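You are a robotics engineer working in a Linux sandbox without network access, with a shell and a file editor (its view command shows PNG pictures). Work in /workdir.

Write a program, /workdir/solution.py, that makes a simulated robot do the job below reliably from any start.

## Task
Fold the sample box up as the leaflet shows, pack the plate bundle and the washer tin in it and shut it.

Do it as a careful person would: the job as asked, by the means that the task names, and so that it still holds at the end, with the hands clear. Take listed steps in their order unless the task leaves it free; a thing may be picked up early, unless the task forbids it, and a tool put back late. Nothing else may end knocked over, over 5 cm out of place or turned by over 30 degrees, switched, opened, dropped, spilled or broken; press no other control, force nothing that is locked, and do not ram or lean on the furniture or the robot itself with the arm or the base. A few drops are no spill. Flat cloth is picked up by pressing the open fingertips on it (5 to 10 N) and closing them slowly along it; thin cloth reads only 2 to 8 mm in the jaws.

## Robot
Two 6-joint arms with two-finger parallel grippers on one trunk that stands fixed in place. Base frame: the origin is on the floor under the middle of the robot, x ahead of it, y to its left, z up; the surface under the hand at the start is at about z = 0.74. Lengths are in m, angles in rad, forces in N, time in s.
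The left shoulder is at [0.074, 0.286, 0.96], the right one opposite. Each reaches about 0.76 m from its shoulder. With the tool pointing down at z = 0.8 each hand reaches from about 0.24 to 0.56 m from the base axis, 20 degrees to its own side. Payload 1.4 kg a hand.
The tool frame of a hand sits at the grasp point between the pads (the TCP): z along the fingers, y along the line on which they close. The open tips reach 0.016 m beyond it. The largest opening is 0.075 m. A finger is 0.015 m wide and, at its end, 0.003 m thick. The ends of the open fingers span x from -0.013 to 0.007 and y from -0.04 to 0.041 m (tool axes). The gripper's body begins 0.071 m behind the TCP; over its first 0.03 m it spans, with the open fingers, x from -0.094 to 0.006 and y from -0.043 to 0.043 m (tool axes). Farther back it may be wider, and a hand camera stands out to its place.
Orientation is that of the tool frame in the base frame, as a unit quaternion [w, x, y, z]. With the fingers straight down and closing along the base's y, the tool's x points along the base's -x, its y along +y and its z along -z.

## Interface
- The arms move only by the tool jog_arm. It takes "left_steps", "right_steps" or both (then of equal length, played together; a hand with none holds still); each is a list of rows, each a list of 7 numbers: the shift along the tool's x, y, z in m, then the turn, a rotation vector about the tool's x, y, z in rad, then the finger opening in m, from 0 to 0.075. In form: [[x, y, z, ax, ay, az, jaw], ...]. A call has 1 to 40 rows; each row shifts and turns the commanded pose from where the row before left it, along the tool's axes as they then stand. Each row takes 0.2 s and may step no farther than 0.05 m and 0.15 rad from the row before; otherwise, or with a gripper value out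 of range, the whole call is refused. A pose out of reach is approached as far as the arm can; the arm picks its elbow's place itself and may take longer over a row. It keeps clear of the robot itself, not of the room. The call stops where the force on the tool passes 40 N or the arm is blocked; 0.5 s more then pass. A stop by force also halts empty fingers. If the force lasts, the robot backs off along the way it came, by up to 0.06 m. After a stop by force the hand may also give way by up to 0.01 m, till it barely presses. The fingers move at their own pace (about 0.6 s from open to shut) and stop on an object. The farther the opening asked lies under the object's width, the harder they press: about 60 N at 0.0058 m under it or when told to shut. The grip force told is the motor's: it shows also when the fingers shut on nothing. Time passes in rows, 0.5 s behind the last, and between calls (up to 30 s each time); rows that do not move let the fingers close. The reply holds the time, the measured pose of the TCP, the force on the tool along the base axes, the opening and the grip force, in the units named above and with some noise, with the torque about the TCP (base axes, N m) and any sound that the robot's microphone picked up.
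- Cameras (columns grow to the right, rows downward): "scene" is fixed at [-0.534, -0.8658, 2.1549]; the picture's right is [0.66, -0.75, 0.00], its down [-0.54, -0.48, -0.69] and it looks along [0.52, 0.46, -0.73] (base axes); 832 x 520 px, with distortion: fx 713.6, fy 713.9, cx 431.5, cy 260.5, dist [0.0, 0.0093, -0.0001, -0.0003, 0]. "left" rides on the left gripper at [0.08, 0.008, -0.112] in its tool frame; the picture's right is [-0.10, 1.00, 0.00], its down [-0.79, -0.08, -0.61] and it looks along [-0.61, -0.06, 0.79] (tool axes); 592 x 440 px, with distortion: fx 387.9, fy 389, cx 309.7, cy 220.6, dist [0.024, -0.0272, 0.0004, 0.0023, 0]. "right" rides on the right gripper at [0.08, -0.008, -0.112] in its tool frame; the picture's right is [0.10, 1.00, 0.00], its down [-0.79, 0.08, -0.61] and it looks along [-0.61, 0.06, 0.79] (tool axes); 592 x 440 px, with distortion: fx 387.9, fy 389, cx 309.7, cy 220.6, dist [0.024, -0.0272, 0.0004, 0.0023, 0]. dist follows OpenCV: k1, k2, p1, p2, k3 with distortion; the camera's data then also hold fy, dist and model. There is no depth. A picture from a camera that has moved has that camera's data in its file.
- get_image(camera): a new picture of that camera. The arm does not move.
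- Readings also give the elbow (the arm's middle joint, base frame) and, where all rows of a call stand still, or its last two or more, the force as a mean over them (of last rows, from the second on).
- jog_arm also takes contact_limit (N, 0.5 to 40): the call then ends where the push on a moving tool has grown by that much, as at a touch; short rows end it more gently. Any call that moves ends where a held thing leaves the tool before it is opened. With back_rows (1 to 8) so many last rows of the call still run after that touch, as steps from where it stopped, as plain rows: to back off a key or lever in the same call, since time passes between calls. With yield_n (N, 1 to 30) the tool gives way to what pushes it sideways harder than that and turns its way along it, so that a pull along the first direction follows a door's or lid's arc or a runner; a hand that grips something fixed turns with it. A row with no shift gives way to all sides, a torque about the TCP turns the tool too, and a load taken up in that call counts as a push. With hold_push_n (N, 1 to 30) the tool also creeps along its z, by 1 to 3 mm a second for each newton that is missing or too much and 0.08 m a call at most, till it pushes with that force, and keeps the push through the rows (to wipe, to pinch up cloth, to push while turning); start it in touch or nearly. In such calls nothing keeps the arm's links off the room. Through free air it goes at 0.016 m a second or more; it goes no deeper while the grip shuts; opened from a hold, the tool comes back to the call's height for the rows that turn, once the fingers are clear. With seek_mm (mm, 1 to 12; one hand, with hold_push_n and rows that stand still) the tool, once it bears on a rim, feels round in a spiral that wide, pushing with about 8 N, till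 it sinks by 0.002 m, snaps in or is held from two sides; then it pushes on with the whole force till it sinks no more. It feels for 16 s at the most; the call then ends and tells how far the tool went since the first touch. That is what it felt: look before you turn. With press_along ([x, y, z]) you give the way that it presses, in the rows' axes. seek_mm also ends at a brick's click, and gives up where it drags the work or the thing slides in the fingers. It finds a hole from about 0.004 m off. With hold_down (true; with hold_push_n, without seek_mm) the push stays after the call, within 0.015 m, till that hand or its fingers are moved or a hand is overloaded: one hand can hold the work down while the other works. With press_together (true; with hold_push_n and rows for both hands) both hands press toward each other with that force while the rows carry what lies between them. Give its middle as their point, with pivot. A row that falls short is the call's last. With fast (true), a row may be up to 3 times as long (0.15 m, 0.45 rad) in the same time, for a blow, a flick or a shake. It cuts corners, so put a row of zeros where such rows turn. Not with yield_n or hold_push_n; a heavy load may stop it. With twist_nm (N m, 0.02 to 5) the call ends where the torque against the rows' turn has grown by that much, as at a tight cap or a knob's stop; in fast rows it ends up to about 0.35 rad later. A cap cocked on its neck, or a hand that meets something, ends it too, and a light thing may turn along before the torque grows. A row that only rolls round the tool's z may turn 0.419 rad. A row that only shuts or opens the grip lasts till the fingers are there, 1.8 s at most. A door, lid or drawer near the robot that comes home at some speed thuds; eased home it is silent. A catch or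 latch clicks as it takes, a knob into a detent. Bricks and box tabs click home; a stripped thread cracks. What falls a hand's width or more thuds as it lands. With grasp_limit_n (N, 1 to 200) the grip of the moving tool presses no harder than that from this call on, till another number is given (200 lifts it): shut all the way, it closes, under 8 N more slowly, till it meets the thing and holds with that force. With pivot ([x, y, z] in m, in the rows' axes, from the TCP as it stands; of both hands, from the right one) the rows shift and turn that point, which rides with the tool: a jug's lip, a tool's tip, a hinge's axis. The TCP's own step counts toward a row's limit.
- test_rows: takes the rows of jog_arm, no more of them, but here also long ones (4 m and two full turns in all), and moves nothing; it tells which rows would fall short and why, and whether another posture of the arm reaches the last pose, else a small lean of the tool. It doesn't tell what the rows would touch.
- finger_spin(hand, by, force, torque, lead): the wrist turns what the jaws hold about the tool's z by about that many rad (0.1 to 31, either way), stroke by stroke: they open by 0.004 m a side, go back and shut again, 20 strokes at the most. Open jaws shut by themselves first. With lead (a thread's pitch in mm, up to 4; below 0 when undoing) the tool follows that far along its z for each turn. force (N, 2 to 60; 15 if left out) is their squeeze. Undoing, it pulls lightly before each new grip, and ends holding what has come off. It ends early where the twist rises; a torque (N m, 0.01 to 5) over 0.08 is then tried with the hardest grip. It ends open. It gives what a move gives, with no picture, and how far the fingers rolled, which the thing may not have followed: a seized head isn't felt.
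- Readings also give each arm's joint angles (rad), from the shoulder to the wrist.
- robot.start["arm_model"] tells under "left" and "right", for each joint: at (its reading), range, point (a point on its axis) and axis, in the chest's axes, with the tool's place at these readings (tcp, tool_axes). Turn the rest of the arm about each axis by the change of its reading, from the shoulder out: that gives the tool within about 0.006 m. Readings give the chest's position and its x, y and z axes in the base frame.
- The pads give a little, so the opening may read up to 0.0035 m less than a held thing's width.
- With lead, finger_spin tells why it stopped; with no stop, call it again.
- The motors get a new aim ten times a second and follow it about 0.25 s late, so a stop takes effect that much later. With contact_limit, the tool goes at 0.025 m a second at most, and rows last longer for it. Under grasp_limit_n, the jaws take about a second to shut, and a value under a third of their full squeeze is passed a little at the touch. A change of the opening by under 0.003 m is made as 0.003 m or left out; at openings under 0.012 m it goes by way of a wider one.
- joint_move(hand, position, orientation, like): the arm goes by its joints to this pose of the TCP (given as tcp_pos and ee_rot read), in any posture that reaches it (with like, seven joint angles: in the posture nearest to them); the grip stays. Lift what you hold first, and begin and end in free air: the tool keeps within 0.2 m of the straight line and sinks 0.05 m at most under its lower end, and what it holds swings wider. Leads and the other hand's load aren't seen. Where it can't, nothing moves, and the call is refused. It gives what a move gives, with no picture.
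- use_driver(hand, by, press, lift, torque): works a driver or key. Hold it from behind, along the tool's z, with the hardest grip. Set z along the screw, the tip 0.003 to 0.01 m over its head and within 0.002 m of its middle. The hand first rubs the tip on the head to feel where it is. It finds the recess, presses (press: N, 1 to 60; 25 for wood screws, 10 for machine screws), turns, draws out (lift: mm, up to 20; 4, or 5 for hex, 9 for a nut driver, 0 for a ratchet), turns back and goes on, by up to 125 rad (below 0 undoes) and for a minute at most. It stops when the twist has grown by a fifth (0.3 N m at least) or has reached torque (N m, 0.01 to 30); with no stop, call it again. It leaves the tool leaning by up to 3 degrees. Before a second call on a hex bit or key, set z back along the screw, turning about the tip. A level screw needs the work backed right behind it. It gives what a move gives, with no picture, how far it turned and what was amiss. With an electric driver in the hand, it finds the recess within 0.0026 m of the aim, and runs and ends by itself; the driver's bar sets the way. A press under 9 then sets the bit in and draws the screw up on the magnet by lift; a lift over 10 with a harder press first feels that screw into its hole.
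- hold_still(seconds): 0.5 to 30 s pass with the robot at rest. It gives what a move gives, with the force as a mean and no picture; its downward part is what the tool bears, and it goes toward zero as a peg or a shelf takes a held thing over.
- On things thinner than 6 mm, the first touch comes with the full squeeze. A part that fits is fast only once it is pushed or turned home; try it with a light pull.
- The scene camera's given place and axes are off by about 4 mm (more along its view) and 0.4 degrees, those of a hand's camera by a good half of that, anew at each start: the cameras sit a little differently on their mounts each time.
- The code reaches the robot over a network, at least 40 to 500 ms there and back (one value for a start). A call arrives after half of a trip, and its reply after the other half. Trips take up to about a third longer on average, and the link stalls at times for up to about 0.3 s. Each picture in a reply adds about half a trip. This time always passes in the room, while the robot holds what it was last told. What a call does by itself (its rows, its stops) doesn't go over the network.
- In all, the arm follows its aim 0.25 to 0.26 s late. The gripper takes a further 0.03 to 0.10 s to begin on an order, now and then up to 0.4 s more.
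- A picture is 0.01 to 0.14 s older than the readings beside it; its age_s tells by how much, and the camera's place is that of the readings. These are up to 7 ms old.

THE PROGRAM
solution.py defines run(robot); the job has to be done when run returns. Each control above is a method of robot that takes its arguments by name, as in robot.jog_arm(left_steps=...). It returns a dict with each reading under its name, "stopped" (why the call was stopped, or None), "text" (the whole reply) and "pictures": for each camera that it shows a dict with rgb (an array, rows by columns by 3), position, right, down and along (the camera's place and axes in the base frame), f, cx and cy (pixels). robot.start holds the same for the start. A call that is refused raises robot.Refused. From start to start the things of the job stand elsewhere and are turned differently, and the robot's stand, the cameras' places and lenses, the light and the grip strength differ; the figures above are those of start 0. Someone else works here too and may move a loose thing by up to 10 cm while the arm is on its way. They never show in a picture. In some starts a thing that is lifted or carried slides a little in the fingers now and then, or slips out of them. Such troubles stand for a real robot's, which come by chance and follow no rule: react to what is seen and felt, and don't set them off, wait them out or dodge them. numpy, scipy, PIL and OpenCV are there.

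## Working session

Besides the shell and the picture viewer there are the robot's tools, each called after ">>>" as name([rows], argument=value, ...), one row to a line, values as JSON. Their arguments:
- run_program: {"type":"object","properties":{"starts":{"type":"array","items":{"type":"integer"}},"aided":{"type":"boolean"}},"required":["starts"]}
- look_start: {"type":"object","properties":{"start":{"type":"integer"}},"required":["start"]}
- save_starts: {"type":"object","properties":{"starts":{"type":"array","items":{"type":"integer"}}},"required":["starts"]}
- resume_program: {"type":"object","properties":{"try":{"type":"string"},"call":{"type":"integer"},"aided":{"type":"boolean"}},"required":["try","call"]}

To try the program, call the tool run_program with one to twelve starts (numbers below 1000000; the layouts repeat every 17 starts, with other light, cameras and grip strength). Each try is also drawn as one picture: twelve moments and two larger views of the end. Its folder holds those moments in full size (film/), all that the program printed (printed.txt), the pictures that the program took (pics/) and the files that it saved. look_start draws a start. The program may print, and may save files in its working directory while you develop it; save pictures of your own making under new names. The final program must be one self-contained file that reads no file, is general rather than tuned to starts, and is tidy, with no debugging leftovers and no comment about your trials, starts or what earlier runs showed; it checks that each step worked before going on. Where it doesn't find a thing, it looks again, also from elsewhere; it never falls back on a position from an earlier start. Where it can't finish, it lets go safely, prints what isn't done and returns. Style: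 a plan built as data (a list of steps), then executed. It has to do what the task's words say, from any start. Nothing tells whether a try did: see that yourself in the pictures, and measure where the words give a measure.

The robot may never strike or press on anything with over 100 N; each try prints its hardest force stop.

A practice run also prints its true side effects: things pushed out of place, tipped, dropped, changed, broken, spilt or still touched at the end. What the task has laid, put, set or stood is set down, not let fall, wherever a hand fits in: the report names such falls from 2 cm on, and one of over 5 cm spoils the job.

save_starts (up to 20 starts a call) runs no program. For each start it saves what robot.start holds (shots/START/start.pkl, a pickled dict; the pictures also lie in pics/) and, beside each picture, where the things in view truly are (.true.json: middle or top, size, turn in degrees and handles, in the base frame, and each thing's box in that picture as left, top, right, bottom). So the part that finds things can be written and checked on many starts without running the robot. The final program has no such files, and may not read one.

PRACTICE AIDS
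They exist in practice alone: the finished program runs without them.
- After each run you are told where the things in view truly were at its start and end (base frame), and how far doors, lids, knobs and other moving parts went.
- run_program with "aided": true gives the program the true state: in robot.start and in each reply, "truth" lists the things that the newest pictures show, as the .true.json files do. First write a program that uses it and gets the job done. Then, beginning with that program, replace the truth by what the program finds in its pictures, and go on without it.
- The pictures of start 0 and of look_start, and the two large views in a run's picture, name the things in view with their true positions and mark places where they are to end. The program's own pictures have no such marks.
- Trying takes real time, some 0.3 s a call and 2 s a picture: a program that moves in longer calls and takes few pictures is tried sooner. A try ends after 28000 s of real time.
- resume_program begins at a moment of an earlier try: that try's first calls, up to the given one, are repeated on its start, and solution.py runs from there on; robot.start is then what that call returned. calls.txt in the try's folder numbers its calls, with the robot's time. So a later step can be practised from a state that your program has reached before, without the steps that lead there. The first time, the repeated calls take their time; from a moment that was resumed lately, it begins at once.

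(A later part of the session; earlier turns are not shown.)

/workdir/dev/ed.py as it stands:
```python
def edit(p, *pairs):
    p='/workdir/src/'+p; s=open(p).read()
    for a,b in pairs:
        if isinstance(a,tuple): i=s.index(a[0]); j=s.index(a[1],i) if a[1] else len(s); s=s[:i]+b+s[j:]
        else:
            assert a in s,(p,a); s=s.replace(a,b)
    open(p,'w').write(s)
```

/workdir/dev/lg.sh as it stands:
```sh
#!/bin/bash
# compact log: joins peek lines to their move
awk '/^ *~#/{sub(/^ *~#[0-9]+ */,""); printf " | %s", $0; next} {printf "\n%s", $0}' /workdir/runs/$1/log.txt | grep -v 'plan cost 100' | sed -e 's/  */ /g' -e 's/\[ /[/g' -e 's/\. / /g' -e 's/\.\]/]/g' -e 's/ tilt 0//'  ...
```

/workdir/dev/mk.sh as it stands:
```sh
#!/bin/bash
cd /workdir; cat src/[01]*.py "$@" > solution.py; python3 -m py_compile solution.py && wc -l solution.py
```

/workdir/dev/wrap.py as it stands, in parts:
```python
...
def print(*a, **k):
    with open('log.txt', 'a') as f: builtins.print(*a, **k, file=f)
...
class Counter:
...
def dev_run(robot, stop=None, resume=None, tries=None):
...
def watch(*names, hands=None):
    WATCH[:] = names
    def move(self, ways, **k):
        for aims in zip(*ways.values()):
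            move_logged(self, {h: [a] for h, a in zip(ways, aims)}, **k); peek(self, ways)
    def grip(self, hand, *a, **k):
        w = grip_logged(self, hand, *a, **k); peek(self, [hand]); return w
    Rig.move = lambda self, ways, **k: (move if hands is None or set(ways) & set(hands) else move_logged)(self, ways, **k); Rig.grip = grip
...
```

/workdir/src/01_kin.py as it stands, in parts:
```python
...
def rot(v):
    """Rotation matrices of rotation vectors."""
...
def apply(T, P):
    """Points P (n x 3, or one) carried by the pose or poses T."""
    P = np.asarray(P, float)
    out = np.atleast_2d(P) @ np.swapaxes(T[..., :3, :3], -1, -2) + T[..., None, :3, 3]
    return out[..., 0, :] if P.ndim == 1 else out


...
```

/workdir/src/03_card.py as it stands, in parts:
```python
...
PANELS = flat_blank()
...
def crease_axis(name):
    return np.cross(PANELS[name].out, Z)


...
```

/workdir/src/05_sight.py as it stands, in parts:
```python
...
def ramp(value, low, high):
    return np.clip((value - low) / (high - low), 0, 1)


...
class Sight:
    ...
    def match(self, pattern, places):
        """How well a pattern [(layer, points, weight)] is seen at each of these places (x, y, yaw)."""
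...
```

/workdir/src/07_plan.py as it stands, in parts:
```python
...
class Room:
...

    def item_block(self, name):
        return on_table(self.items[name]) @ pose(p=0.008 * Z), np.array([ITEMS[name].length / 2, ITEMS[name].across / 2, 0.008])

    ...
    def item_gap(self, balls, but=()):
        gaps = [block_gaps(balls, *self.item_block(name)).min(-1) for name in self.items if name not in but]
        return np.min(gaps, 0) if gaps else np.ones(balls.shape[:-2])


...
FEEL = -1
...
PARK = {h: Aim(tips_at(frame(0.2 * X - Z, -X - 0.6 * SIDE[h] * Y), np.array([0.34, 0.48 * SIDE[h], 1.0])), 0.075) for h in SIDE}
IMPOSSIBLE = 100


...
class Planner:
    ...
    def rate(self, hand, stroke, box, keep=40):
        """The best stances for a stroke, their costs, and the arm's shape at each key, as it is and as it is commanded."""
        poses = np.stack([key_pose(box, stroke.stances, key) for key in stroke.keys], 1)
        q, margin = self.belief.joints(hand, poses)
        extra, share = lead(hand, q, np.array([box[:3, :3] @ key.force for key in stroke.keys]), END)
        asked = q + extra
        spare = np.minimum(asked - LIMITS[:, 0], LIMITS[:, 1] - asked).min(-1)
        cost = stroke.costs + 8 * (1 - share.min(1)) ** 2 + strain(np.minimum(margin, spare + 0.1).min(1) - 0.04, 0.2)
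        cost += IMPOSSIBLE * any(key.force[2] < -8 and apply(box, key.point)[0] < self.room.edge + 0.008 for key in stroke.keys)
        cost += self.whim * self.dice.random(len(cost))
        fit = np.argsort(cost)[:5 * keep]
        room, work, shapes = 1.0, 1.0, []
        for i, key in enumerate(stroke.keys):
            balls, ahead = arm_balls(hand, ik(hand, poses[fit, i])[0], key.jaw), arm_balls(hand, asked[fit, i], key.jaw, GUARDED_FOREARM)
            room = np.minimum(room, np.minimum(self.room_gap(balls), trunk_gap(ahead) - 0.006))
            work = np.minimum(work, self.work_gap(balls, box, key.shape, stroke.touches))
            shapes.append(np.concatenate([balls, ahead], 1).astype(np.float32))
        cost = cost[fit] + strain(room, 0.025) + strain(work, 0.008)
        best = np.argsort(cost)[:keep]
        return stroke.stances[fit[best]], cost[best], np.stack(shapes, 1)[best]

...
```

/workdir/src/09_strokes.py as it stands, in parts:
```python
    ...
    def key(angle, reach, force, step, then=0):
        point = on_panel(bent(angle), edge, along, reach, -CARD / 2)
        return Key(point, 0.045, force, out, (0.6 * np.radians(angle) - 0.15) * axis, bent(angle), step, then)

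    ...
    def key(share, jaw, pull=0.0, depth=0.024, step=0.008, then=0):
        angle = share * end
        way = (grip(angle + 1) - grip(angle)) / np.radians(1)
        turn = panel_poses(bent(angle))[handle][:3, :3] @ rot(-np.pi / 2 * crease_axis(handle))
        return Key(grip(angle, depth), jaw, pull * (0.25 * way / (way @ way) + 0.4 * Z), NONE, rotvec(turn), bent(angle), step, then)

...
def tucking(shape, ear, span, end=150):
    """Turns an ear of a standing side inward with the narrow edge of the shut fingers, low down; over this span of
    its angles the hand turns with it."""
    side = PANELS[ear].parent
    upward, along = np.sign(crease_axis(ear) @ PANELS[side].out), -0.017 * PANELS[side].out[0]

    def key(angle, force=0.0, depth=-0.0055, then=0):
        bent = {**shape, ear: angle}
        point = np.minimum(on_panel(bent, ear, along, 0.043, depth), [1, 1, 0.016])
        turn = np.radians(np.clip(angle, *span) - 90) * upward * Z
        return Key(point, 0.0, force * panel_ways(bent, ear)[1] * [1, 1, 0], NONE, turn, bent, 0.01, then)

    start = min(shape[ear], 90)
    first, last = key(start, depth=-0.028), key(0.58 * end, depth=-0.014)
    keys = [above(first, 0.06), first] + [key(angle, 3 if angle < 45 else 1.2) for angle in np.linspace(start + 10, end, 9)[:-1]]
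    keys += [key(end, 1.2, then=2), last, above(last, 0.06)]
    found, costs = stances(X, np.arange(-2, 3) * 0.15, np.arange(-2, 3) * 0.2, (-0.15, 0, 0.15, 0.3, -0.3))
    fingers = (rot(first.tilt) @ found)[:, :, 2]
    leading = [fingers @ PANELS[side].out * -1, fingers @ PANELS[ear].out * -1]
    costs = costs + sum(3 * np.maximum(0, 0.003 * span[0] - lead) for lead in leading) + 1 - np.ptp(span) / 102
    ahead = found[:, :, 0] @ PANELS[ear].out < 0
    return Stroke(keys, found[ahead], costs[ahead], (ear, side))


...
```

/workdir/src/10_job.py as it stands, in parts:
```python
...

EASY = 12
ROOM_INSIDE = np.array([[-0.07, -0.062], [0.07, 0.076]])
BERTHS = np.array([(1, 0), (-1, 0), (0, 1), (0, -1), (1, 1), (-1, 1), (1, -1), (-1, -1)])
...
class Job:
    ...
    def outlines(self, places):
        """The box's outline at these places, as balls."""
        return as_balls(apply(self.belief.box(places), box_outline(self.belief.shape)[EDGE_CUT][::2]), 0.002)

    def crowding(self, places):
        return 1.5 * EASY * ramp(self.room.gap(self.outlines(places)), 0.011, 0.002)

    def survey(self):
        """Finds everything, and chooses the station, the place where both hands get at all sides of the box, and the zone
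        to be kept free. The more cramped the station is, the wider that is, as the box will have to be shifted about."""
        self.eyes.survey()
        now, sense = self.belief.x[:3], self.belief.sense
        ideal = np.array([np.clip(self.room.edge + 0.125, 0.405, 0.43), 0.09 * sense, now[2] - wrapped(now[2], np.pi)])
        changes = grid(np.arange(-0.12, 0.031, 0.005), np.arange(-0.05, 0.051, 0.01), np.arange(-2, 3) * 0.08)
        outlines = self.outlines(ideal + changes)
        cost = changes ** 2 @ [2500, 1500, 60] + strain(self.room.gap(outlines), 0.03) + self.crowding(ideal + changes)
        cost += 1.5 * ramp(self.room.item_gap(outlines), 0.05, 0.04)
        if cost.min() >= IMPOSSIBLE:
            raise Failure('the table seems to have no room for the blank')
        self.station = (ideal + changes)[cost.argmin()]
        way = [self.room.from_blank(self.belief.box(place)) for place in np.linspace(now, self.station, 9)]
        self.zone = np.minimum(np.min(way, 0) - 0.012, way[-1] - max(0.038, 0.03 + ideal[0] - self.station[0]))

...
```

```bash
cd /workdir; cat src/04_belief.py; cat src/08_eyes.py
```

```text
# ---------------------------------------------------------------- what is known about the arms, the cameras and the box

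def read_pose(reading, hand):
    w, x, y, z = reading[hand + '_ee_rot']
    return pose(Rotation.from_quat([x, y, z, w]).as_matrix(), reading[hand + '_tcp_pos'])


def camera_pose(picture):
    return pose(frame(picture['along'], np.asarray(picture['right'])), picture['position'])


def slope(function, x):
    values = function(np.vstack([x, x + 1e-6 * np.eye(len(x))]))
    return values[0], (values[1:] - values[0]).T / 1e-6


class Belief:
    """A Kalman filter over the box's place, each arm's errors (stand, joint zeros, flex under load, camera mount, and
    a rest that holds only near the last look) and the box's creases."""

    ARM = np.r_[[0.002] * 3, [0.005] * 3, [0.035] * 6, FLEX * [0, 1, 1, 0.4, 0.4, 0], [0.002] * 3, [0.004] * 3,
                [0.0011] * 3, [0.0035] * 3]
    AT = {'left': 3, 'right': 33, 'creases': 63}

    def __init__(self, start):
        self.x = np.zeros(63 + len(CREASES))
        self.P = np.diag(np.r_[0.1, 0.1, 0.3, self.ARM, self.ARM, [0.005] * len(CREASES)] ** 2)
        self.looked = {h: ik(h, read_pose(start, h))[0] for h in SIDE}
        self.mount = {h: inv(read_pose(start, h)) @ camera_pose(start['pictures'][h]) for h in SIDE}
        self.sense, self.fixed, self.rests = 1.0, [], ['base']

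    @property
    def lies_on(self):
        """The likeliest of the panels that the box may rest on."""
        return self.rests[0]

    @property
    def creases(self):
        return self.x[self.AT['creases']:].copy()

    @property
    def shape(self):
        return dict(zip(CREASES, np.degrees(self.creases)), held=self.lies_on)

    def box(self, x=None):
        """The box's pose; with the lid to the robot's left, its frame is a mirrored one."""
        return on_table((self.x if x is None else x)[..., :3]) * [self.sense, 1, 1, 1]

    def nearness(self, hand, q):
        return np.exp(-np.linalg.norm((q - self.looked[hand]) * [1, 1, 1, 0.7, 0.7, 0.3], axis=-1) / 0.8)

    def tool(self, hand, q, x=None):
        """Where the tool truly is when the joints read q."""
        p = (self.x if x is None else x)[..., self.AT[hand]:]
        T = fk(hand, q + p[..., 6:12] - (FLEX + p[..., 12:18]) * weight_torques(chain(hand, q)))
        return twist(p[..., :6], shoulder(hand)) @ T @ small(p[..., 24:30] * self.nearness(hand, q)[..., None])

    def body(self, hand, q, jaw):
        """The arm's true shape when the joints read q."""
        return arm_balls(hand, ik(hand, self.tool(hand, q))[0], jaw)

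    def joints(self, hand, T):
        """The readings at which the tool truly has the pose T, and their margin to the limits."""
        aim = T
        for _ in range(3):
            q = ik(hand, aim)[0]
            aim = aim @ inv(self.tool(hand, q)) @ T
        return ik(hand, aim)

    def lens(self, hand, x=None):
        """A hand's camera in its tool's frame."""
        return self.mount[hand] @ small((self.x if x is None else x)[..., self.AT[hand] + 18:self.AT[hand] + 24])

    def camera(self, hand, q, x=None):
        return self.tool(hand, q, x) @ self.lens(hand, x)

    def view(self, hand, q, x=None):
        """The box's pose in a camera's frame."""
        return inv(self.camera(hand, q, x)) @ self.box(x)

    def move_on(self, hand, q):
        """Lets the local rest fade for a look from a new posture."""
        k, near = slice(self.AT[hand] + 24, self.AT[hand] + 30), min(self.nearness(hand, q), 0.97)
        self.x[k] *= near
        self.P[k] *= near
        self.P[:, k] *= near
        self.P[k, k] += np.diag((1 - near ** 2) * self.ARM[24:] ** 2)
        self.looked[hand] = q

    def loosen(self, shift, turn, bend=0.0):
        """The box may have moved and its creases may have given."""
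        self.P += np.diag(np.r_[shift, shift, turn, np.zeros(60), bend * ~np.isin(CREASES, self.fixed)] ** 2)

    def reset(self, indices, values, spread):
        self.x[indices], self.P[indices], self.P[:, indices] = values, 0, 0
        self.P[indices, indices] = np.square(spread)

    def place(self, place, shift=0.015, turn=0.05):
        self.reset([0, 1, 2], place, [shift, shift, turn])

    def assume(self, shape, spread=0.07):
        self.reset([self.AT['creases'] + CREASES.index(name) for name in shape], np.radians(list(shape.values())), spread)

    def fix(self, shape):
        """These creases are locked from now on."""
        self.assume(shape, 0.015)
        self.fixed += list(shape)

    def difference(self, hand, q, view, creases):
        """The function of the state that tells how far a camera's view and the creases are from these."""
        return lambda x: np.concatenate([as_vector(inv(view) @ self.view(hand, q, x)), x[..., self.AT['creases']:] - creases], -1)

    def spread(self, hand, q):
        """The covariance of a camera's view of the box and of the creases."""
        J = slope(self.difference(hand, q, self.view(hand, q), 0.0), self.x)[1]
        return J @ self.P @ J.T

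    def learn(self, function, information):
        """Takes in that function(state) is zero, with this inverse covariance."""
        x = self.x
        for _ in range(3):
            miss, J = slope(function, x)
            gain = self.P @ J.T @ information @ np.linalg.inv(np.eye(len(miss)) + J @ self.P @ J.T @ information)
            x = self.x - gain @ (miss + J @ (self.x - x))
        self.x, P = x, self.P - gain @ J @ self.P
        self.P = (P + P.T) / 2


# ---------------------------------------------------------------- looking
# Views are given as for the left hand: the way from the thing to the camera, the distance, and the tool's lean and cant.

SEARCHES = [{h: (np.array([x, y * SIDE[h], TABLE]), (azimuth, 0.42, 0, 0)) for h in SIDE}
            for x, y, azimuth in ((0.37, 0.3, 3.6), (0.38, 0.08, 1.9), (0.3, 0.28, 1.9), (0.52, 0.25, 2.6), (0.32, 0.12, 3.0), (0.42, 0.46, 3.6))]
CALIBRATIONS = [(1.6, 0.3, 0.45, 0.0), (1.3, 0.33, -0.3, 0.1), (2.9, 0.3, 0.1, 0.4), (4.6, 0.3, 0.4, 0.0)]
WATCHES = grid(np.arange(0.9, 4.7, 0.4), (0.28, 0.37), (-0.25, 0.05, 0.35), [0])
WATCHING_JAW = 0.012
EITHER_WAY = ['base', 'back wall']


def carried_by(names, lies_on='base'):
    """The panels that move when these creases bend."""
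    if lies_on in names:
        return carried_by(set(names) - {lies_on}) + [name for name in PANELS if name not in carried_by([lies_on])]
    names = list(names)
    for name in CREASES:
        if PANELS[name].parent in names:
            names.append(name)
    return names


def groups(names):
    """Creases that give way together go by one name."""
    heads = {'front wall' if name in FRONT else 'back wall' if name == 'lid' else name for name in names}
    return [name for name in CREASES if name in heads]


def angle_choices(group):
    """The angles that the creases of a group may have."""
    if group == 'front wall':
        wall, top, share = grid(np.arange(0, 95, 7.5), np.arange(0, 95, 15), (0.15, 0.6, 1)).T
        return dict(zip(FRONT, np.unique([wall, top, top * share], axis=1)))
    if group == 'back wall':
        return dict(zip(('back wall', 'lid'), grid(np.arange(0, 95, 3.0), np.arange(0, 100, 6.0)).T))
    return {group: np.arange(-45 if group.endswith(' ear') else -6, 135, 3.0)}


def likeliest_shape(views, expected, order, one_by_one):
    """Finds groups of creases in turn among all the angles they may have, if one by one at first without those to come.
    Gives the score, the angles, and the least margin by which a group beat all that are unlike it."""
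    angles, margins, score = {}, {}, 0.0
    for number, group in enumerate(order * min(len(order), 2)):
        choices = angle_choices(group)
        scores = shape_scores(views, {**expected, **angles}, choices, carried_by(order[number + 1:] * one_by_one))
        scores -= sum(1.5 * np.minimum(np.abs(a - expected[name]) / 30, 1) for name, a in {**angles, **choices}.items())
        score, best = scores.max(), {name: a[scores.argmax()] for name, a in choices.items()}
        margins[group] = score - scores[sum(np.abs(a - best[name]) for name, a in choices.items()) > 14 * len(best)].max()
        angles.update(best)
    return score, angles, min(margins.values(), default=np.inf)


def item_view(place):
    return {'left' if place[1] > 0 else 'right': (np.r_[place[:2], TABLE], (2.4, 0.33, 0.3, 0))}


def fits(fit, share):
    return fit is not None and fit.found.sum() >= max(20, share * fit.shown.sum())


class Eyes:
    """Keeps the belief and the map up with what the hands' cameras see."""

    def __init__(self, rig, planner):
        self.rig, self.belief, self.planner, self.room = rig, rig.belief, planner, planner.room
        self.white, self.blind = {}, {h: Blind(rig.robot.start['pictures'][h], self.belief.lens(h), WATCHING_JAW) for h in SIDE}

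    def sight(self, hand):
        picture = self.rig.robot.get_image(camera=hand)['pictures'][hand]
        if hand not in self.white:
            self.white[hand] = white_of(picture)
        hiding = self.planner.resting(OTHER[hand])
        if self.rig.carrying == hand:
            hiding = np.vstack([hiding, placed(self.rig.tool(hand), row_of_balls([-0.016, 0, 0.01], [0.016, 0, 0.01], 0.025, 0.025, 3))])
        return Sight(self.belief, hand, picture, self.white[hand], self.rig.opening(hand), hiding)

    def visit(self, views):
        """Takes a picture for each of {hand: (point, view)}."""
        aims = {}
        for hand, view in views.items():
            aims[hand] = self.planner.viewpoint(hand, *view, aims.get(OTHER[hand]))
        self.planner.travel(aims)
        return [self.sight(hand) for hand in views]

    def box_ends(self):
        """The end of the box that is each hand's."""
        lid = apply(panel_poses(self.belief.shape)['lid'], [0, 0.21, 0])
        return dict(zip(SIDE, sorted(apply(self.belief.box(), np.array([[0, -0.05, 0.01], lid * [1, 0.9, 0.6]])), key=lambda p: -p[1])))

    def watch(self, names, known):
        """Takes the two pictures that add most to what is known of each panel, above all of these."""
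        belief, aims, poses = self.belief, {}, panel_poses(self.belief.shape)
        weights = np.where(np.isin(list(PANELS), carried_by(names, belief.lies_on)), 2.0, 0.6) + 5 * np.isin(list(PANELS), names)
        middle = np.mean([apply(poses[name], np.r_[PANELS[name].outline.mean(0), 0]) for name in names or ['base']], 0)
        for hand, end in sorted(self.box_ends().items(), key=lambda pair: np.linalg.norm(pair[1] - apply(belief.box(), middle))):
            targets = np.repeat([end, apply(belief.box(), middle)], len(WATCHES), 0)
            T, q, cost = self.planner.viewpoints(hand, targets, np.tile(WATCHES, (2, 1)), WATCHING_JAW, aims.get(OTHER[hand]))
            cost += 0.3 * np.linalg.norm(q - self.rig.q[hand], axis=1)
            free = np.argsort(cost)[:80]
            gains = telling_edges(self.blind[hand], inv(T[free] @ belief.lens(hand)) @ belief.box(), belief.shape)
            best = (cost[free] + np.exp(-(known + gains) / 8) @ weights).argmin()
            aims[hand] = Aim(T[free[best]], WATCHING_JAW) if cost[free[best]] < IMPOSSIBLE else PARK[hand]
            known += gains[best]
        self.planner.travel(aims)
        return [self.sight(hand) for hand in aims]

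    def fit(self, sight, unsure=()):
        self.belief.move_on(sight.hand, sight.q)
        return fit_box(sight, carried_by(unsure, self.belief.lies_on))

    def register(self, sight, share=0.55):
        """Learns from a picture, if the box's edges in it fit."""
        fit = self.fit(sight)
        if fits(fit, share):
            self.belief.learn(self.belief.difference(sight.hand, sight.q, fit.view, fit.creases), fit.information)
        return fit

    def agreement(self, sights, strictness=1):
        """Learns from the pictures; gives the edge points found in them less so many times those missed."""
        return sum((1 + strictness) * fit.found.sum() - strictness * fit.shown.sum() for fit in map(self.register, sights) if fit)

    def likeliest(self, trial, guesses):
        """Tries each guess from the present belief. Gives what the trial gave for the best one, and the belief that it left."""
        before, outcomes = deepcopy(vars(self.belief)), []
        for guess in guesses:
            outcomes.append((*trial(guess), deepcopy(vars(self.belief))))
            vars(self.belief).update(deepcopy(before))
        return max(outcomes, key=lambda outcome: outcome[0])

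    def find_blank(self, sights):
        """Tries the best match of each picture, either way round, on all the pictures."""
        def trial(guess):
            _, place, first = guess
            self.belief.sense = -np.sign(np.cos(place[2]))
            self.belief.place(place, 0.05, 0.1)
            return self.agreement(sorted(sights, key=lambda sight: sight is not first), 2),

        pattern = box_pattern(sights[0], inv(sights[0].camera()) @ on_table([0.4, 0.1, np.pi]), 0.014)
        places = grid(np.arange(0.2, 0.6, 0.015), np.arange(-0.3, 0.36, 0.015), np.arange(-1.57, 1.57, 0.07))
        guesses = [(*best_place(sight, pattern, places + turn * Z), sight) for sight in sights for turn in (0, np.pi)]
        score, state = self.likeliest(trial, sorted(guesses, key=lambda guess: -guess[0])[:6])
        if score > 150:
            vars(self.belief).update(state)
        return score > 150

    def spot(self, name, sights, near=None):
        place = spot_item(name, sights, near)
        if place is not None:
            self.room.items[name] = place
        return place is not None

    def survey(self):
        """Finds the blank and the items, maps the table, and learns the arms' errors from views of the blank."""
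        sights, found = self.visit(SEARCHES[0]), False
        for views in SEARCHES[1:]:
            sights += self.visit(views)
            for sight in sights[:4] if len(sights) == 4 else ():
                learn_finger_ends(self.belief, sight.hand, sight.picture, self.rig.opening(sight.hand))
            found = found or self.find_blank(sights)
            if all([self.spot(name, sights) for name in ITEMS]) and found:
                break
        if not found:
            raise Failure('the blank is not to be seen')
        self.room.draw(sights, self.belief.box())
        for view in CALIBRATIONS:
            for sight in self.visit({hand: (end, view) for hand, end in self.box_ends().items()}):
                learn_finger_ends(self.belief, sight.hand, sight.picture, self.rig.opening(sight.hand))
                self.register(sight)
                sights.append(sight)
        for name, place in list(self.room.items.items()):
            sights += self.visit(item_view(place))
            self.spot(name, sights, place)
        self.room.draw(sights, self.belief.box())

    def find_item(self, name):
        """Looks for an item where it was, then all over the table."""
        near = self.room.items.pop(name, None)
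        views = [] if near is None else [item_view(near)]
        if not any(self.spot(name, self.visit(view)) for view in views + SEARCHES):
            raise Failure('the %s is not to be seen' % name)

    def follow_box(self, sights, unsure):
        """Takes the box to be elsewhere if its outline shows better there; tells whether it does."""
        places = np.vstack([self.belief.x[:3], around(self.belief.x[:3], 0.13, 0.008, 0.5, 0.04)])
        scores = sum(sight.match(box_pattern(sight, sight.view(), 0.008, carried_by(unsure, self.belief.lies_on)), places) for sight in sights)
        self.belief.place(places[scores.argmax()], 0.008, 0.03)
        return scores.max() > scores[0] + 0.1

    def scan(self, views, names):
        """Finds creases anew; tells whether they were plain to see."""
        order = groups(names)
        _, angles, margin = max((likeliest_shape(views, self.belief.shape, order, way) for way in (False, True)[:len(order) or 1]), key=lambda b: b[0])
        self.belief.assume(angles)
        return margin > 4

    def amiss(self, views):
        """The creases whose panels do not show where they are believed to be."""
        plainly, seen = np.swapaxes([evidence(sight, view, self.belief.shape) for sight, view in views.items()], 0, 1) * EDGE_CUT
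        shown, seen = plainly.sum(0) @ OWNED, (plainly * seen).sum(0) @ OWNED
        return [name for name, should, does in zip(PANELS, shown, seen) if should > 8 and does < 0.35 * should and name in CREASES]

    def make_out(self, sights, unsure, rest, moved):
        """Fits the box, resting on this panel, to the pictures: first its sure panels, then the unsure creases and any
        that prove amiss. Gives a score, the creases that were in doubt, and whether they were plain to see."""
        self.belief.rests = [rest]
        if moved and not self.follow_box(sights, groups(unsure)):
            return 0, unsure, False
        views = {sight: fit.view for sight in sights for fit in [self.fit(sight, groups(unsure))] if fits(fit, 0.4)}
        if not views:
            return 0, unsure, False
        plain = self.scan(views, unsure)
        amiss = set(self.amiss(views)) - unsure - set(self.belief.fixed)
        if amiss:
            plain = self.scan(views, unsure | amiss)
        return self.agreement(sights), unsure | amiss, plain

    def look(self, unsure=()):
        """Looks at the box with both hands and finds the unsure creases anew, from more sides till they are plain to see."""
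        belief = self.belief
        belief.loosen(0.003, 0.02, 0.03)
        before, sights, known = deepcopy(vars(belief)), [], np.zeros(len(PANELS))
        unsure = {*unsure, *belief.rests[1:]} - set(belief.fixed)
        for last in (False, False, True):
            sights += self.watch(list(unsure), known)
            vars(belief).update(deepcopy(before))
            score, doubted, plain, state = self.likeliest(lambda guess: self.make_out(sights, unsure, *guess), product(belief.rests, (False, True)))
            if score > 15:
                vars(belief).update(state)
                unsure = doubted
                if plain or last:
                    return
        if belief.fixed:
            belief.rests = EITHER_WAY
        raise Failure('the box is not to be made out')

    def glance(self, hand):
        """Makes sure from close by that the box is where it was, and sharpens the aim."""
        self.belief.loosen(0.0005, 0.002)
        sight = self.sight(hand)
        if not fits(self.register(sight, 0.6), 0.5):
            plainly, seen = evidence(sight, sight.view(), self.belief.shape)
            if plainly.sum() > 45 and plainly @ seen < 0.55 * plainly.sum():
                raise Failure('the box is not where it was')
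```

```bash
cd /workdir; ls runs/098_start4/*.pkl | grep state; cat > dev/x.py <<'E'
def run(robot):
    watch('far side', hands=['right'])
    dev_run(robot, resume='/workdir/runs/098_start4/state0087.pkl', stop='stand the far side up', tries=1)
E
dev/mk.sh dev/wrap.py dev/x.py; cat dev/w.sh; cat dev/mont.py
```

```text
runs/098_start4/state0002.pkl
runs/098_start4/state0025.pkl
runs/098_start4/state0038.pkl
runs/098_start4/state0053.pkl
runs/098_start4/state0066.pkl
runs/098_start4/state0087.pkl
runs/098_start4/state0102.pkl
runs/098_start4/state0116.pkl
runs/098_start4/state0130.pkl
runs/098_start4/state0144.pkl
2392 solution.py
#!/bin/bash
# watch output, one line a key
grep -E "~#|aim|plan cost|^===|END|!!|\*\*|^      [a-z]" /workdir/runs/$1/log.txt | sed -E 's/ +/ /g; s/\[ /[/g; s/ \]/]/g' | awk '/~#/{sub(/ ~#[0-9]+/,""); printf " |%s", $0; next} {printf "\n%s", substr($0,1,170)}'; echo
import sys,glob
from PIL import Image,ImageDraw
def mont(files,out,cols=3,w=592):
    ims=[Image.open(f).convert('RGB') for f in files]
    ims=[i.resize((w,int(i.height*w/i.width)),Image.LANCZOS) for i in ims]
    h=max(i.height for i in ims)
    M=Image.new('RGB',(w*min(cols,len(ims)),h*((len(ims)+cols-1)//cols)))
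    for k,(i,f) in enumerate(zip(ims,files)):
        ImageDraw.Draw(i).text((4,4),f.split('/')[-1],fill=(255,255,0))
        M.paste(i,(w*(k%cols),h*(k//cols)))
    M.save(out)
if __name__=='__main__':
    mont(sys.argv[3:],'/workdir/v/m.png',int(sys.argv[1]),int(sys.argv[2]))
```

>>> resume_program(try="098_start4", call=87, aided=true)

```text
start 4: the program ran to its end; ended at 207 s after 38 calls; force stops 0; side effects: none; picture: runs/099_start4/film.png
truly, at the start (base frame, m): sample box middle [0.444, 0.135, 0.741], turned 153.0 degrees; plate bundle middle [0.378, -0.208, 0.748], turned 41.0 degrees; sample box inside top [0.444, 0.134, 0.743], turned 153.0 degrees; washer tin middle [0.493, -0.244, 0.748], turned -82.0 degrees; sample box right front ear middle [0.391, 0.283, 0.741], turned to -0.0 degrees (shut 90.0, open 0.0); ear defenders middle [0.1, -0.8, 1.001], turned 170.0 degrees; folded work shirt middle [0.49, 0.596, 0.769], turned -89.0 degrees; sample box right side middle [0.342, 0.187, 0.741], turned to -0.0 degrees (shut 90.0, open 0.0); folded work shirt middle [0.507, 0.601, 0.749], turned -91.0 degrees; sample box inner wall middle [0.521, 0.288, 0.741], turned to -0.0 degrees (shut 90.0, open 0.0); sample box wall top middle [0.507, 0.261, 0.741], turned to -0.0 degrees (shut 90.0, open 0.0); sample box front wall middle [0.493, 0.233, 0.741], turned to -0.0 degrees (shut 90.0, open 0.0); safety goggles middle [-0.1, -0.7, 0.997], turned -170.0 degrees; top tool cabinet drawer middle [-0.1, -0.667, 0.872], slid to 0.0 (shut 0.0, open 0.375); sample box right back ear middle [0.294, 0.091, 0.741], turned to 0.0 degrees (shut 90.0, open 0.0); sample box lid flap middle [0.304, -0.144, 0.741], turned to 0.0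 degrees (shut 90.0, open 0.0)
truly, at the end (base frame, m): sample box middle [0.421, 0.084, 0.742], turned 178.0 degrees; plate bundle middle [0.375, -0.351, 0.748], turned 41.0 degrees; sample box inside top [0.421, 0.083, 0.743], turned 178.0 degrees; washer tin middle [0.563, -0.281, 0.748], turned -81.0 degrees; sample box inner wall middle [0.428, 0.255, 0.742], turned to 0.0 degrees (shut 90.0, open 0.0); ear defenders middle [0.1, -0.8, 1.001], turned 170.0 degrees; sample box wall top middle [0.427, 0.225, 0.742], turned to 0.0 degrees (shut 90.0, open 0.0); sample box lid flap middle [0.41, -0.228, 0.742], turned to 0.4 degrees (shut 90.0, open 0.0); sample box right front ear middle [0.311, 0.196, 0.742], turned to 0.1 degrees (shut 90.0, open 0.0); sample box front wall middle [0.425, 0.194, 0.742], turned to 0.1 degrees (shut 90.0, open 0.0); sample box left front ear middle [0.539, 0.188, 0.742], turned to 0.2 degrees (shut 90.0, open 0.0)
truly, parts that move: sample box right front ear turns from 90 (shut) to 0 (open) degrees: -0 at the start, -0 to 0.1 on the way, 0.1 at the end; sample box right side turns from 90 (shut) to 0 (open) degrees: -0 at the start, -0 to 0.2 on the way, 0.1 at the end; sample box inner wall turns from 90 (shut) to 0 (open) degrees: -0 at the start, -0 to -0 on the way, 0 at the end; sample box wall top turns from 90 (shut) to 0 (open) degrees: -0 at the start, -0 to -0 on the way, 0 at the end; sample box front wall turns from 90 (shut) to 0 (open) degrees: -0 at the start, -0 to 0.1 on the way, 0.1 at the end; top tool cabinet drawer slides from 0 (shut) to 375 (open) mm: 0 at the start, 0 to 0 on the way, 0 at the end; sample box right back ear turns from 90 (shut) to 0 (open) degrees: 0 at the start, 0 to 0.2 on the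 way, 0.2 at the end; sample box lid flap turns from 90 (shut) to 0 (open) degrees: 0 at the start, 0 to 0.4 on the way, 0.4 at the end
END crack the far side
```

```bash
cd /workdir; dev/w.sh 099_start4 | cut -c1-130; ls runs/099_start4/pics | head -30 | tr '\n' ' '
```

```text
=== #87 0s crack the far side attempt 0
 plan cost 0.5 option 3 of 4 {'r': ([0.0, -0.64, -0.76], [0.0, 0.76, -0.64]), 'l': ([0.08, 0.28, -0.96], [0.27, 0.92, 0.3])} at [4
 #92 l aim [-107.5 -30. 5.4] miss [1.5 2.1 -2.6] F [-0.9 1.2 20.6] w29.7
 #93 r aim [150.8 -30. 71.3] miss [-1.5 1.3 -1.4] F [1.1 0.9 -0.6] w44.7 | fs -0 tilt 0
 #95 r aim [150.8 -30. 11.3] miss [1.3 0.8 -1.8] F [-0.2 0.4 0.8] w44.7 | fs -0 tilt 0
 #97 r aim [150.8 -30. 1.3] miss [0.9 0.5 -2.3] F [0.1 0.1 0.] w44.7 | fs -0 tilt 0
 #99 r aim [150.8 -30. 1.3] miss [0.8 0.5 -2.2] F [1.1 -0.3 0.8] w44.7 | fs -0 tilt 0
 #101 r aim [141.8 -30. -0.9] miss [2.5 3.5 -1.2] F [7.2 1.4 2.] w45.3 | fs -0 tilt 0
 #104 r aim [141.5 -30. 13.1] miss [2.2 5.6 -11.5] F [5.4 -4.1 -8.] w45.3 | fs -0 tilt 0
 #106 r aim [134. -30. 59.8] miss [-52.7 -7.4 12.8] F [-0.3 0.3 -0.4] w44.7 | fs 0 tilt 0
 #108 r aim [110.4 -30. 116.2] miss [-49.4 0.1 -1.] F [0.3 -0.1 0.3] w44.7 | fs 0 tilt 0
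 #110 r aim [78.8 -30. 158.] miss [-44.2 4.9 -14.3] F [-1.8 -2.1 0.2] w44.7 | fs 0 tilt 0
 #113 r aim [110.4 -30. 116.2] miss [-43.5 6.1 -10.8] F [0.1 -0.9 -0.4] w44.7 | fs -0 tilt 0
 #115 r aim [131.6 -30. 68.2] miss [-43.1 2.5 -1.9] F [-1. -0.6 -0.3] w44.7 | fs -0 tilt 0
 #117 r aim [148.5 -30. 63.7] miss [-2.2 -0.8 -1.5] F [-1.6 -1.5 -1.3] w44.7 | fs -0 tilt 0
 #119 r aim [148.5 -30. 113.7] miss [-2.9 0. -2.3] F [0.3 0.3 -0.9] w44.7 | fs -0 tilt 0
 #121 l aim [-107.5 -30. 75.4] miss [-0.8 0.8 -0.1] F [-3.6 0. 0.1] w29.7
END crack the far side 207s
109_right.json 109_right.png 113_right.json 113_right.png 114_left.json 114_left.png 117_right.json 117_right.png 119_right.json 119_right.png 121_right.json 121_right.png 124_right.json 124_right.png 126_right.json 126_right.png 129_right.json 129_right.png 131_right.json 131_right.png 134_right.json 134_right.png 136_right.json 136_right.png 140_right.json 140_right.png 142_right.json 142_right.png 144_right.json 144_right.png 
```

```bash
cd /workdir; python3 dev/mont.py 2 592 runs/099_start4/pics/{109,124,126,129}_right.png
```

```text
(no output)
```

View /workdir/v/m.png

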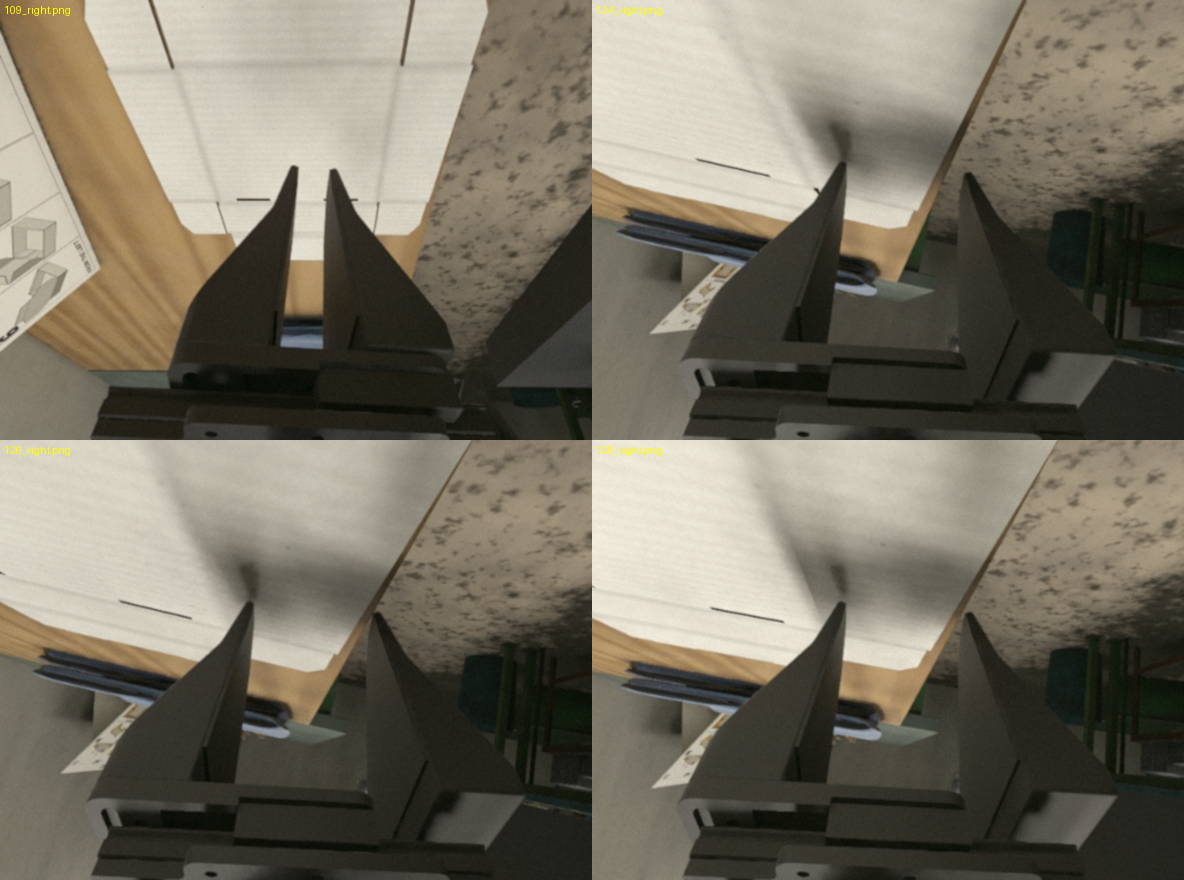

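```bash
cd /workdir; for f in runs/0[89]*_start*/log.txt; do e=$(grep -m1 '^edge' $f); [ -n "$e" ] && echo "$(basename $(dirname $f)) $e $(grep -m1 ' err ' $f | sed 's/.*err//; s/tilt.*//')"; done | sort -t_ -k2 | tr -s ' '
```

```text
089_start0 edge 0.185 station [405. 120. 180.] None 
080_start1 edge 0.170 station [400. 90. 180.] None 
083_start1 edge 0.170 station [400. 90. 180.] [-9.2 1.4 1. ] 
098_start10 edge 0.270 station [405. 90. 180.] [-4.1 -2. -0.1] 
098_start11 edge 0.265 station [405. 90. 180.] [-6.9 2.7 0.7] 
080_start12 edge 0.255 station [405. 100. 180.] None 
083_start13 edge 0.315 station [430. 90. 180.] [-4.6 -1.9 -0.5] 
088_start14 edge 0.270 station [405. 90. 180.] None 
086_start14 edge 0.270 station [405. 90. 180.] [-3.7 -1. -0.2] 
083_start14 edge 0.270 station [405. 90. 180.] [-4.2 -0.9 -0.2] 
088_start15 edge 0.131 station [ 330. -110. 4.6] None 
098_start15 edge 0.135 station [ 330. -110. 4.6] [1.9 4.2 0.7] 
086_start15 edge 0.135 station [405. -90. 0.] [2.1 4.4 0.7] 
089_start15 edge 0.144 station [ 330. -110. 4.6] None 
080_start15 edge 0.150 station [320. -90. -0.] None 
089_start16 edge 0.225 station [405. 90. 180.] None 
086_start16 edge 0.225 station [405. 90. 180.] [-1.2 1.2 -0.2] 
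083_start16 edge 0.225 station [405. 90. 180.] [-1.4 1.7 -0.1] 
089_start2 edge 0.265 station [405. 90. 180.] None 
098_start2 edge 0.265 station [405. 90. 180.] [-10.4 0.8 0.3] 
098_start20 edge 0.215 station [405. -90. 0.] [-9.6 0.7 -0.3] 
088_start3 edge 0.215 station [405. -90. -0.] None 
098_start4 edge 0.260 station [405. 90. 180.] [-14.3 7.3 0.9] 
098_start5 edge 0.265 station [405. 90. 180.] [-8.8 2.5 0.5] 
088_start6 edge 0.150 station [405. 90. 180.] None 
083_start6 edge 0.150 station [405. 90. 180.] [-12.2 -8.9 -1.6] 
080_start7 edge 0.140 station [400. 90. 180.] None 
098_start8 edge 0.215 station [400. 100. 180.] [-2.6 -7.6 -1.5] 
083_start9 edge 0.320 station [430. 90. 180.] [-3.1 4. 0.5] 
086_start9 edge 0.320 station [430. 90. 180.] [-3.4 5. 0.6] 
```

```bash
cd /workdir; W=190 dev/lg.sh 098_start15 | grep -v '^ fit' | sed -n '/turn the far back ear in attempt 0/,/near back ear in attempt 2/p' | head -70
```

```text
=== #157 429s turn the far back ear in attempt 0
 plan cost 2.6 option 2 of 12 {'r': ([-0.3, 0.28, -0.91], [0.0, -0.96, -0.3]), 'l': ([0.27, -0.28, -0.92], [0.65, -0.65, 0.39])} at [366.9 -191.7] 2.8s
 #161 l aim [0 260 6.1] miss [2.9 0.2 0.3] F [-0 1.6 14.3] w49.9
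 #162 r aim [-60.8 43.7 14.8] miss [-21.3 3.6 10.8] F [1 0.9 1.1] w0.0
 #164 r aim [-44.9 94.4 75.6] miss [-4 -3.2 2.7] F [-0.4 -0.9 -1 ] w0.0
 #165 l aim [0 260 76.1] miss [1.2 -1.2 0.4] F [-0.1 0.3 -1 ] w49.9
 #168 460s cpu61 base [361.3 -195 13.9] err [5.1 -3.3 0.2]
 ns 83(83) fs 88(87) ffe -9(-10) fbe 3(2)
=== #168 460s turn the far back ear in attempt 1
 plan cost 2.0 option 0 of 12 {'r': ([-0.15, 0.15, -0.98], [0.0, -0.99, -0.15]), 'l': ([0.19, -0.34, -0.92], [0.46, -0.8, 0.39])} at [361.3 -195 ] 2.5s
 #172 l aim [-0 260 6.1] miss [2.6 -0 0.7] F [1.2 1.4 14.8] w49.9
 #173 r aim [-60.8 43.7 14.3] miss [-7.5 0.9 3.8] F [1 -0.6 0.3] w0.0
 #175 r aim [-44.8 94.4 75 ] miss [-2.3 -1.1 2.5] F [0.7 -0.3 -1.8] w0.0
 #176 l aim [-0 260 76.1] miss [0.7 -0.6 0.7] F [-0.1 -0 -0.7] w49.9
 #179 489s cpu65 base [360.6 -194.7 13.7] err [4.9 -2.5 0.2]
 ns 83(83) fs 79(78) ffe -9(-10~) fbe 90(89)
=== #179 489s turn the near back ear in attempt 0
 plan cost 4.4 option 10 of 12 {'r': ([0.26, 0.2, -0.94], [0.2, -0.97, -0.15]), 'l': ([0.38, -0.1, -0.92], [0.89, -0.25, 0.39])} at [360.6 -194.7] 2.1s
 #183 l aim [0 260 6.1] miss [3.3 -1.3 0.4] F [0.8 -0.1 13 ] w49.9
 #184 r aim [61.8 43.7 16.2] miss [13.5 4.4 5.2] F [-0.7 2.4 1.9] w0.0
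 #186 r aim [46 94.4 76.3] miss [-4.7 -3.8 2 ] F [-0.3 0 -0.7] w0.0
 #187 l aim [0 260 76.1] miss [1.4 -1.4 -0.2] F [-1.6 -1.1 -0.2] w49.9
 #190 518s cpu70 base [367.5 -195.2 15.1] err [4.3 -3.2 0.2]
 ns 83(84) nfe -2(-1) fs 79(78) ffe -8(-10~) fbe 89(89)
=== #190 518s turn the near back ear in attempt 1
 plan cost 4.7 option 10 of 12 {'r': ([0.23, 0.34, -0.91], [0.19, -0.94, -0.3]), 'l': ([0.2, -0.0, -0.98], [0.98, -0.01, 0.2])} at [367.5 -195.2] 2.1s
 #194 l aim [-0 260 4.6] miss [3.6 0.7 0.1] F [0.7 1.1 13.8] w49.9
 #195 r aim [61.8 43.7 16.6] miss [16.8 4.8 4.7] F [-1.5 1.4 -0.1] w0.0
 #197 r aim [46 94.4 76.6] miss [-3.3 -2.1 1.2] F [1.1 0.2 -0.3] w0.0
 #198 l aim [-0 260 74.6] miss [2 -0.6 0.4] F [0.3 0.4 -0.7] w49.9
 #201 552s cpu74 base [371.6 -193.9 15.9] err [3.6 -2.2 0.1]
 ns 83(84) fs 78(78~) ffe -9(-10~) fbe 89(89)
=== #201 552s turn the near back ear in attempt 2
```

```bash
cd /workdir; cat > /tmp/tk.py <<'E'
import glob,re,sys,numpy as np,collections
sys.path.insert(0,'/workdir'); import solution as S
SP=((13,115),(35,115),(13,85),(60,115),(13,62),(90,115)); out=[]
for f in sorted(glob.glob('runs/08[3-9]_start*/log.txt')+glob.glob('runs/09[0-9]_start*/log.txt')):
    parts=re.split(r'^=== ',open(f).read(),flags=re.M)[1:]
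    for i,p in enumerate(parts):
        m=re.match(r'#\d+ \d+s turn the (.*) in attempt (\d)',p)
        if not m: continue
        ear=m.group(1); pl=re.findall(r"plan cost (\S+) option (\d+) of (12|6) \{'.': \((\[[^\]]*\])",p)
        if not pl: continue
        c,o,n,z=pl[-1]; span=SP[int(o)//(int(n)//6)]; z=np.array(eval(z)); side=S.PANELS[ear].parent
        up=np.sign(S.crease_axis(ear)@S.PANELS[side].out); fz=S.rot(np.radians(span[0]-90)*up*S.Z)@z
        ok=not(i+1<len(parts) and ear in parts[i+1].split('\n')[0]) and 'END turn' not in p
        out.append((round(-fz@S.PANELS[side].out,2),round(-fz@S.PANELS[ear].out,2),span,ear,ok,f.split('/')[1]))
out.sort()
c=collections.Counter((a,b,s,ok) for a,b,s,e,ok,r in out)
for k,v in sorted(c.items()): print(*k,v,end=' | ')
E
python3 /tmp/tk.py
```

```text
-0.4 0.09 (35, 115) False 1 | -0.4 0.09 (35, 115) True 1 | -0.34 0.23 (13, 62) True 3 | -0.32 0.08 (13, 85) True 1 | -0.27 -0.12 (13, 115) False 2 | -0.27 -0.12 (13, 115) True 1 | -0.26 -0.2 (90, 115) False 1 | -0.25 -0.17 (35, 115) False 1 | -0.24 -0.23 (60, 115) False 1 | -0.23 -0.34 (90, 115) False 2 | -0.2 -0.22 (35, 115) False 1 | -0.2 0.26 (13, 62) True 18 | -0.19 0.08 (13, 85) True 1 | -0.18 0.11 (13, 85) True 6 | -0.18 0.11 (13, 115) True 1 | -0.15 -0.29 (90, 115) False 1 | -0.15 -0.03 (13, 85) True 2 | -0.14 -0.06 (13, 115) True 15 | -0.12 -0.17 (90, 115) False 1 | -0.09 -0.32 (90, 115) False 1 | -0.07 0.29 (13, 85) True 2 | -0.04 -0.21 (35, 115) True 1 | -0.03 0.15 (13, 62) True 1 | -0.03 0.15 (13, 85) True 9 | 0.0 0.0 (13, 85) True 1 | 0.0 0.0 (13, 115) False 1 | 0.0 0.0 (35, 115) True 1 | 0.0 0.0 (60, 115) True 1 | 0.02 0.33 (60, 115) True 1 | 0.06 -0.29 (90, 115) False 1 | 0.09 -0.12 (35, 115) True 1 | 0.09 0.28 (60, 115) True 1 | 0.15 0.29 (90, 115) True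 5 | 0.18 -0.11 (13, 62) True 1 | 0.19 0.09 (60, 115) True 1 | 0.23 0.34 (90, 115) True 1 | 0.24 0.23 (60, 115) True 2 | 0.3 0.28 (90, 115) True 11 | 
```

```bash
cd /workdir/dev; cat > /tmp/e.py <<'E'
from ed import edit
edit('09_strokes.py', ("""    leading = [fingers @ PANELS[side].out * -1, fingers @ PANELS[ear].out * -1]
    costs = costs + sum(3 * np.maximum(0, 0.003 * span[0] - lead) for lead in leading) + 1 - np.ptp(span) / 102
""","""    trailing = [fingers @ PANELS[side].out, fingers @ PANELS[ear].out]
    costs = costs + sum(3 * np.maximum(0, 0.003 * span[0] + trail) for trail in trailing) + 1 - np.ptp(span) / 102
    costs += 120 * np.maximum(0, trailing[1] - 0.065) + 40 * np.maximum(0, trailing[0] - 0.3)
"""),
("""    its angles the hand turns with it.\"\"\"""", """    its angles the hand turns with it. If the finger ends trailed the hand, the side would bend over instead.\"\"\""""))
edit('07_plan.py', ("IMPOSSIBLE = 100\n", "EASY, HARD, IMPOSSIBLE = 12, 18, 100\n"),
("""        cost += self.whim""", """        cost += HARD * any(key.then == FEEL and self.room.on_brink(apply(box, key.point)[0]) for key in stroke.keys)
        cost += self.whim"""),
("""    def item_block(self, name):""", """    def on_brink(self, x, margin=0.0):
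        \"\"\"Whether a finger that lands there, to go for the card's edge, might catch on the table's instead.\"\"\"
        return np.abs(x - self.edge + 0.0055) < 0.0125 + margin

    def item_block(self, name):"""))
edit('10_job.py', ("EASY = 12\n", ""), ("1.5 * EASY * ramp", "HARD * ramp"),
("np.clip(self.room.edge + 0.125, 0.405, 0.43)", "np.clip(self.room.edge + 0.16, 0.405, 0.435)"),
("""        cost += 1.5 * ramp(self.room.item_gap(outlines), 0.05, 0.04)
""","""        cost += 1.5 * ramp(self.room.item_gap(outlines), 0.05, 0.04) + 5 * self.room.on_brink(outlines[..., 0].min(-1) - 0.009, 0.006)
"""))
E
PYTHONPATH=. python3 /tmp/e.py; ./mk.sh dev/wrap.py dev/full.py; cat t2.py; python3 t2.py
```

```text
2395 solution.py
from dry import *
np.set_printoptions(precision=3,suppress=True,linewidth=200)
seen=set()
for d in sorted(glob.glob('/workdir/runs/0[5-8]*'))[::-1]:
    n=int(d.split('start')[1])%17
    st=sorted(glob.glob(d+'/state*'))
    if n in seen or len(st)<2: continue
    try: job,title=start(st[1])
    except Exception as e: continue
    if int(st[1][-8:-4])>60: continue
    seen.add(n); old=job.station; job.eyes.survey=lambda: None; job.survey()
    print(d[-12:],job.belief.x[:3],'edge %.3f'%job.room.edge,old,job.station,'gap %.3f'%job.room.gap(job.outlines(job.station)))
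s/089_start2 [0.445 0.214 3.524] edge 0.265 [0.405 0.09  3.142] [0.43  0.09  3.142] gap 0.069
/089_start16 [0.39  0.215 2.755] edge 0.225 [0.405 0.09  3.142] [0.405 0.09  3.142] gap 0.038
/089_start15 [ 0.328  0.076 -0.045] edge 0.144 [ 0.33 -0.11  0.08] [ 0.33 -0.11  0.08] gap 0.013
s/089_start0 [0.335 0.102 3.241] edge 0.185 [0.405 0.12  3.142] [0.405 0.12  3.142] gap 0.030
s/088_start6 [0.375 0.084 2.496] edge 0.150 [0.405 0.09  3.142] [0.405 0.09  3.142] gap 0.055
s/088_start3 [ 0.397 -0.065  0.735] edge 0.215 [ 0.405 -0.09  -0.   ] [ 0.405 -0.09  -0.   ] gap 0.076
/088_start14 [0.483 0.221 2.812] edge 0.270 [0.405 0.09  3.142] [0.435 0.09  3.142] gap 0.065
s/086_start9 [0.489 0.224 2.985] edge 0.320 [0.43  0.09  3.142] [0.435 0.09  3.142] gap 0.147
/083_start13 [0.508 0.2   2.821] edge 0.315 [0.43  0.09  3.142] [0.435 0.09  3.142] gap 0.111
s/083_start1 [0.401 0.176 3.114] edge 0.170 [0.4   0.09  3.142] [0.4   0.09  3.142] gap 0.028
s/080_start7 [0.277 0.124 3.633] edge 0.140 [0.4   0.09  3.142] [0.4   0.09  3.142] gap 0.028
/080_start12 [0.475 0.083 3.054] edge 0.255 [0.405 0.1   3.142] [0.42  0.11  3.142] gap 0.038
s/074_start8 [0.355 0.098 2.802] edge 0.215 [0.4   0.1   3.142] [0.4   0.1   3.142] gap 0.053
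s/074_start5 [0.491 0.202 2.823] edge 0.265 [0.405 0.09  3.142] [0.43  0.09  3.142] gap 0.115
s/074_start4 [0.43  0.143 2.691] edge 0.260 [0.405 0.09  3.142] [0.425 0.09  3.142] gap 0.043
/074_start11 [0.428 0.09  3.156] edge 0.265 [0.405 0.09  3.142] [0.43  0.09  3.142] gap 0.032
/074_start10 [0.498 0.14  2.523] edge 0.270 [0.405 0.09  3.142] [0.435 0.09  3.142] gap 0.123
```

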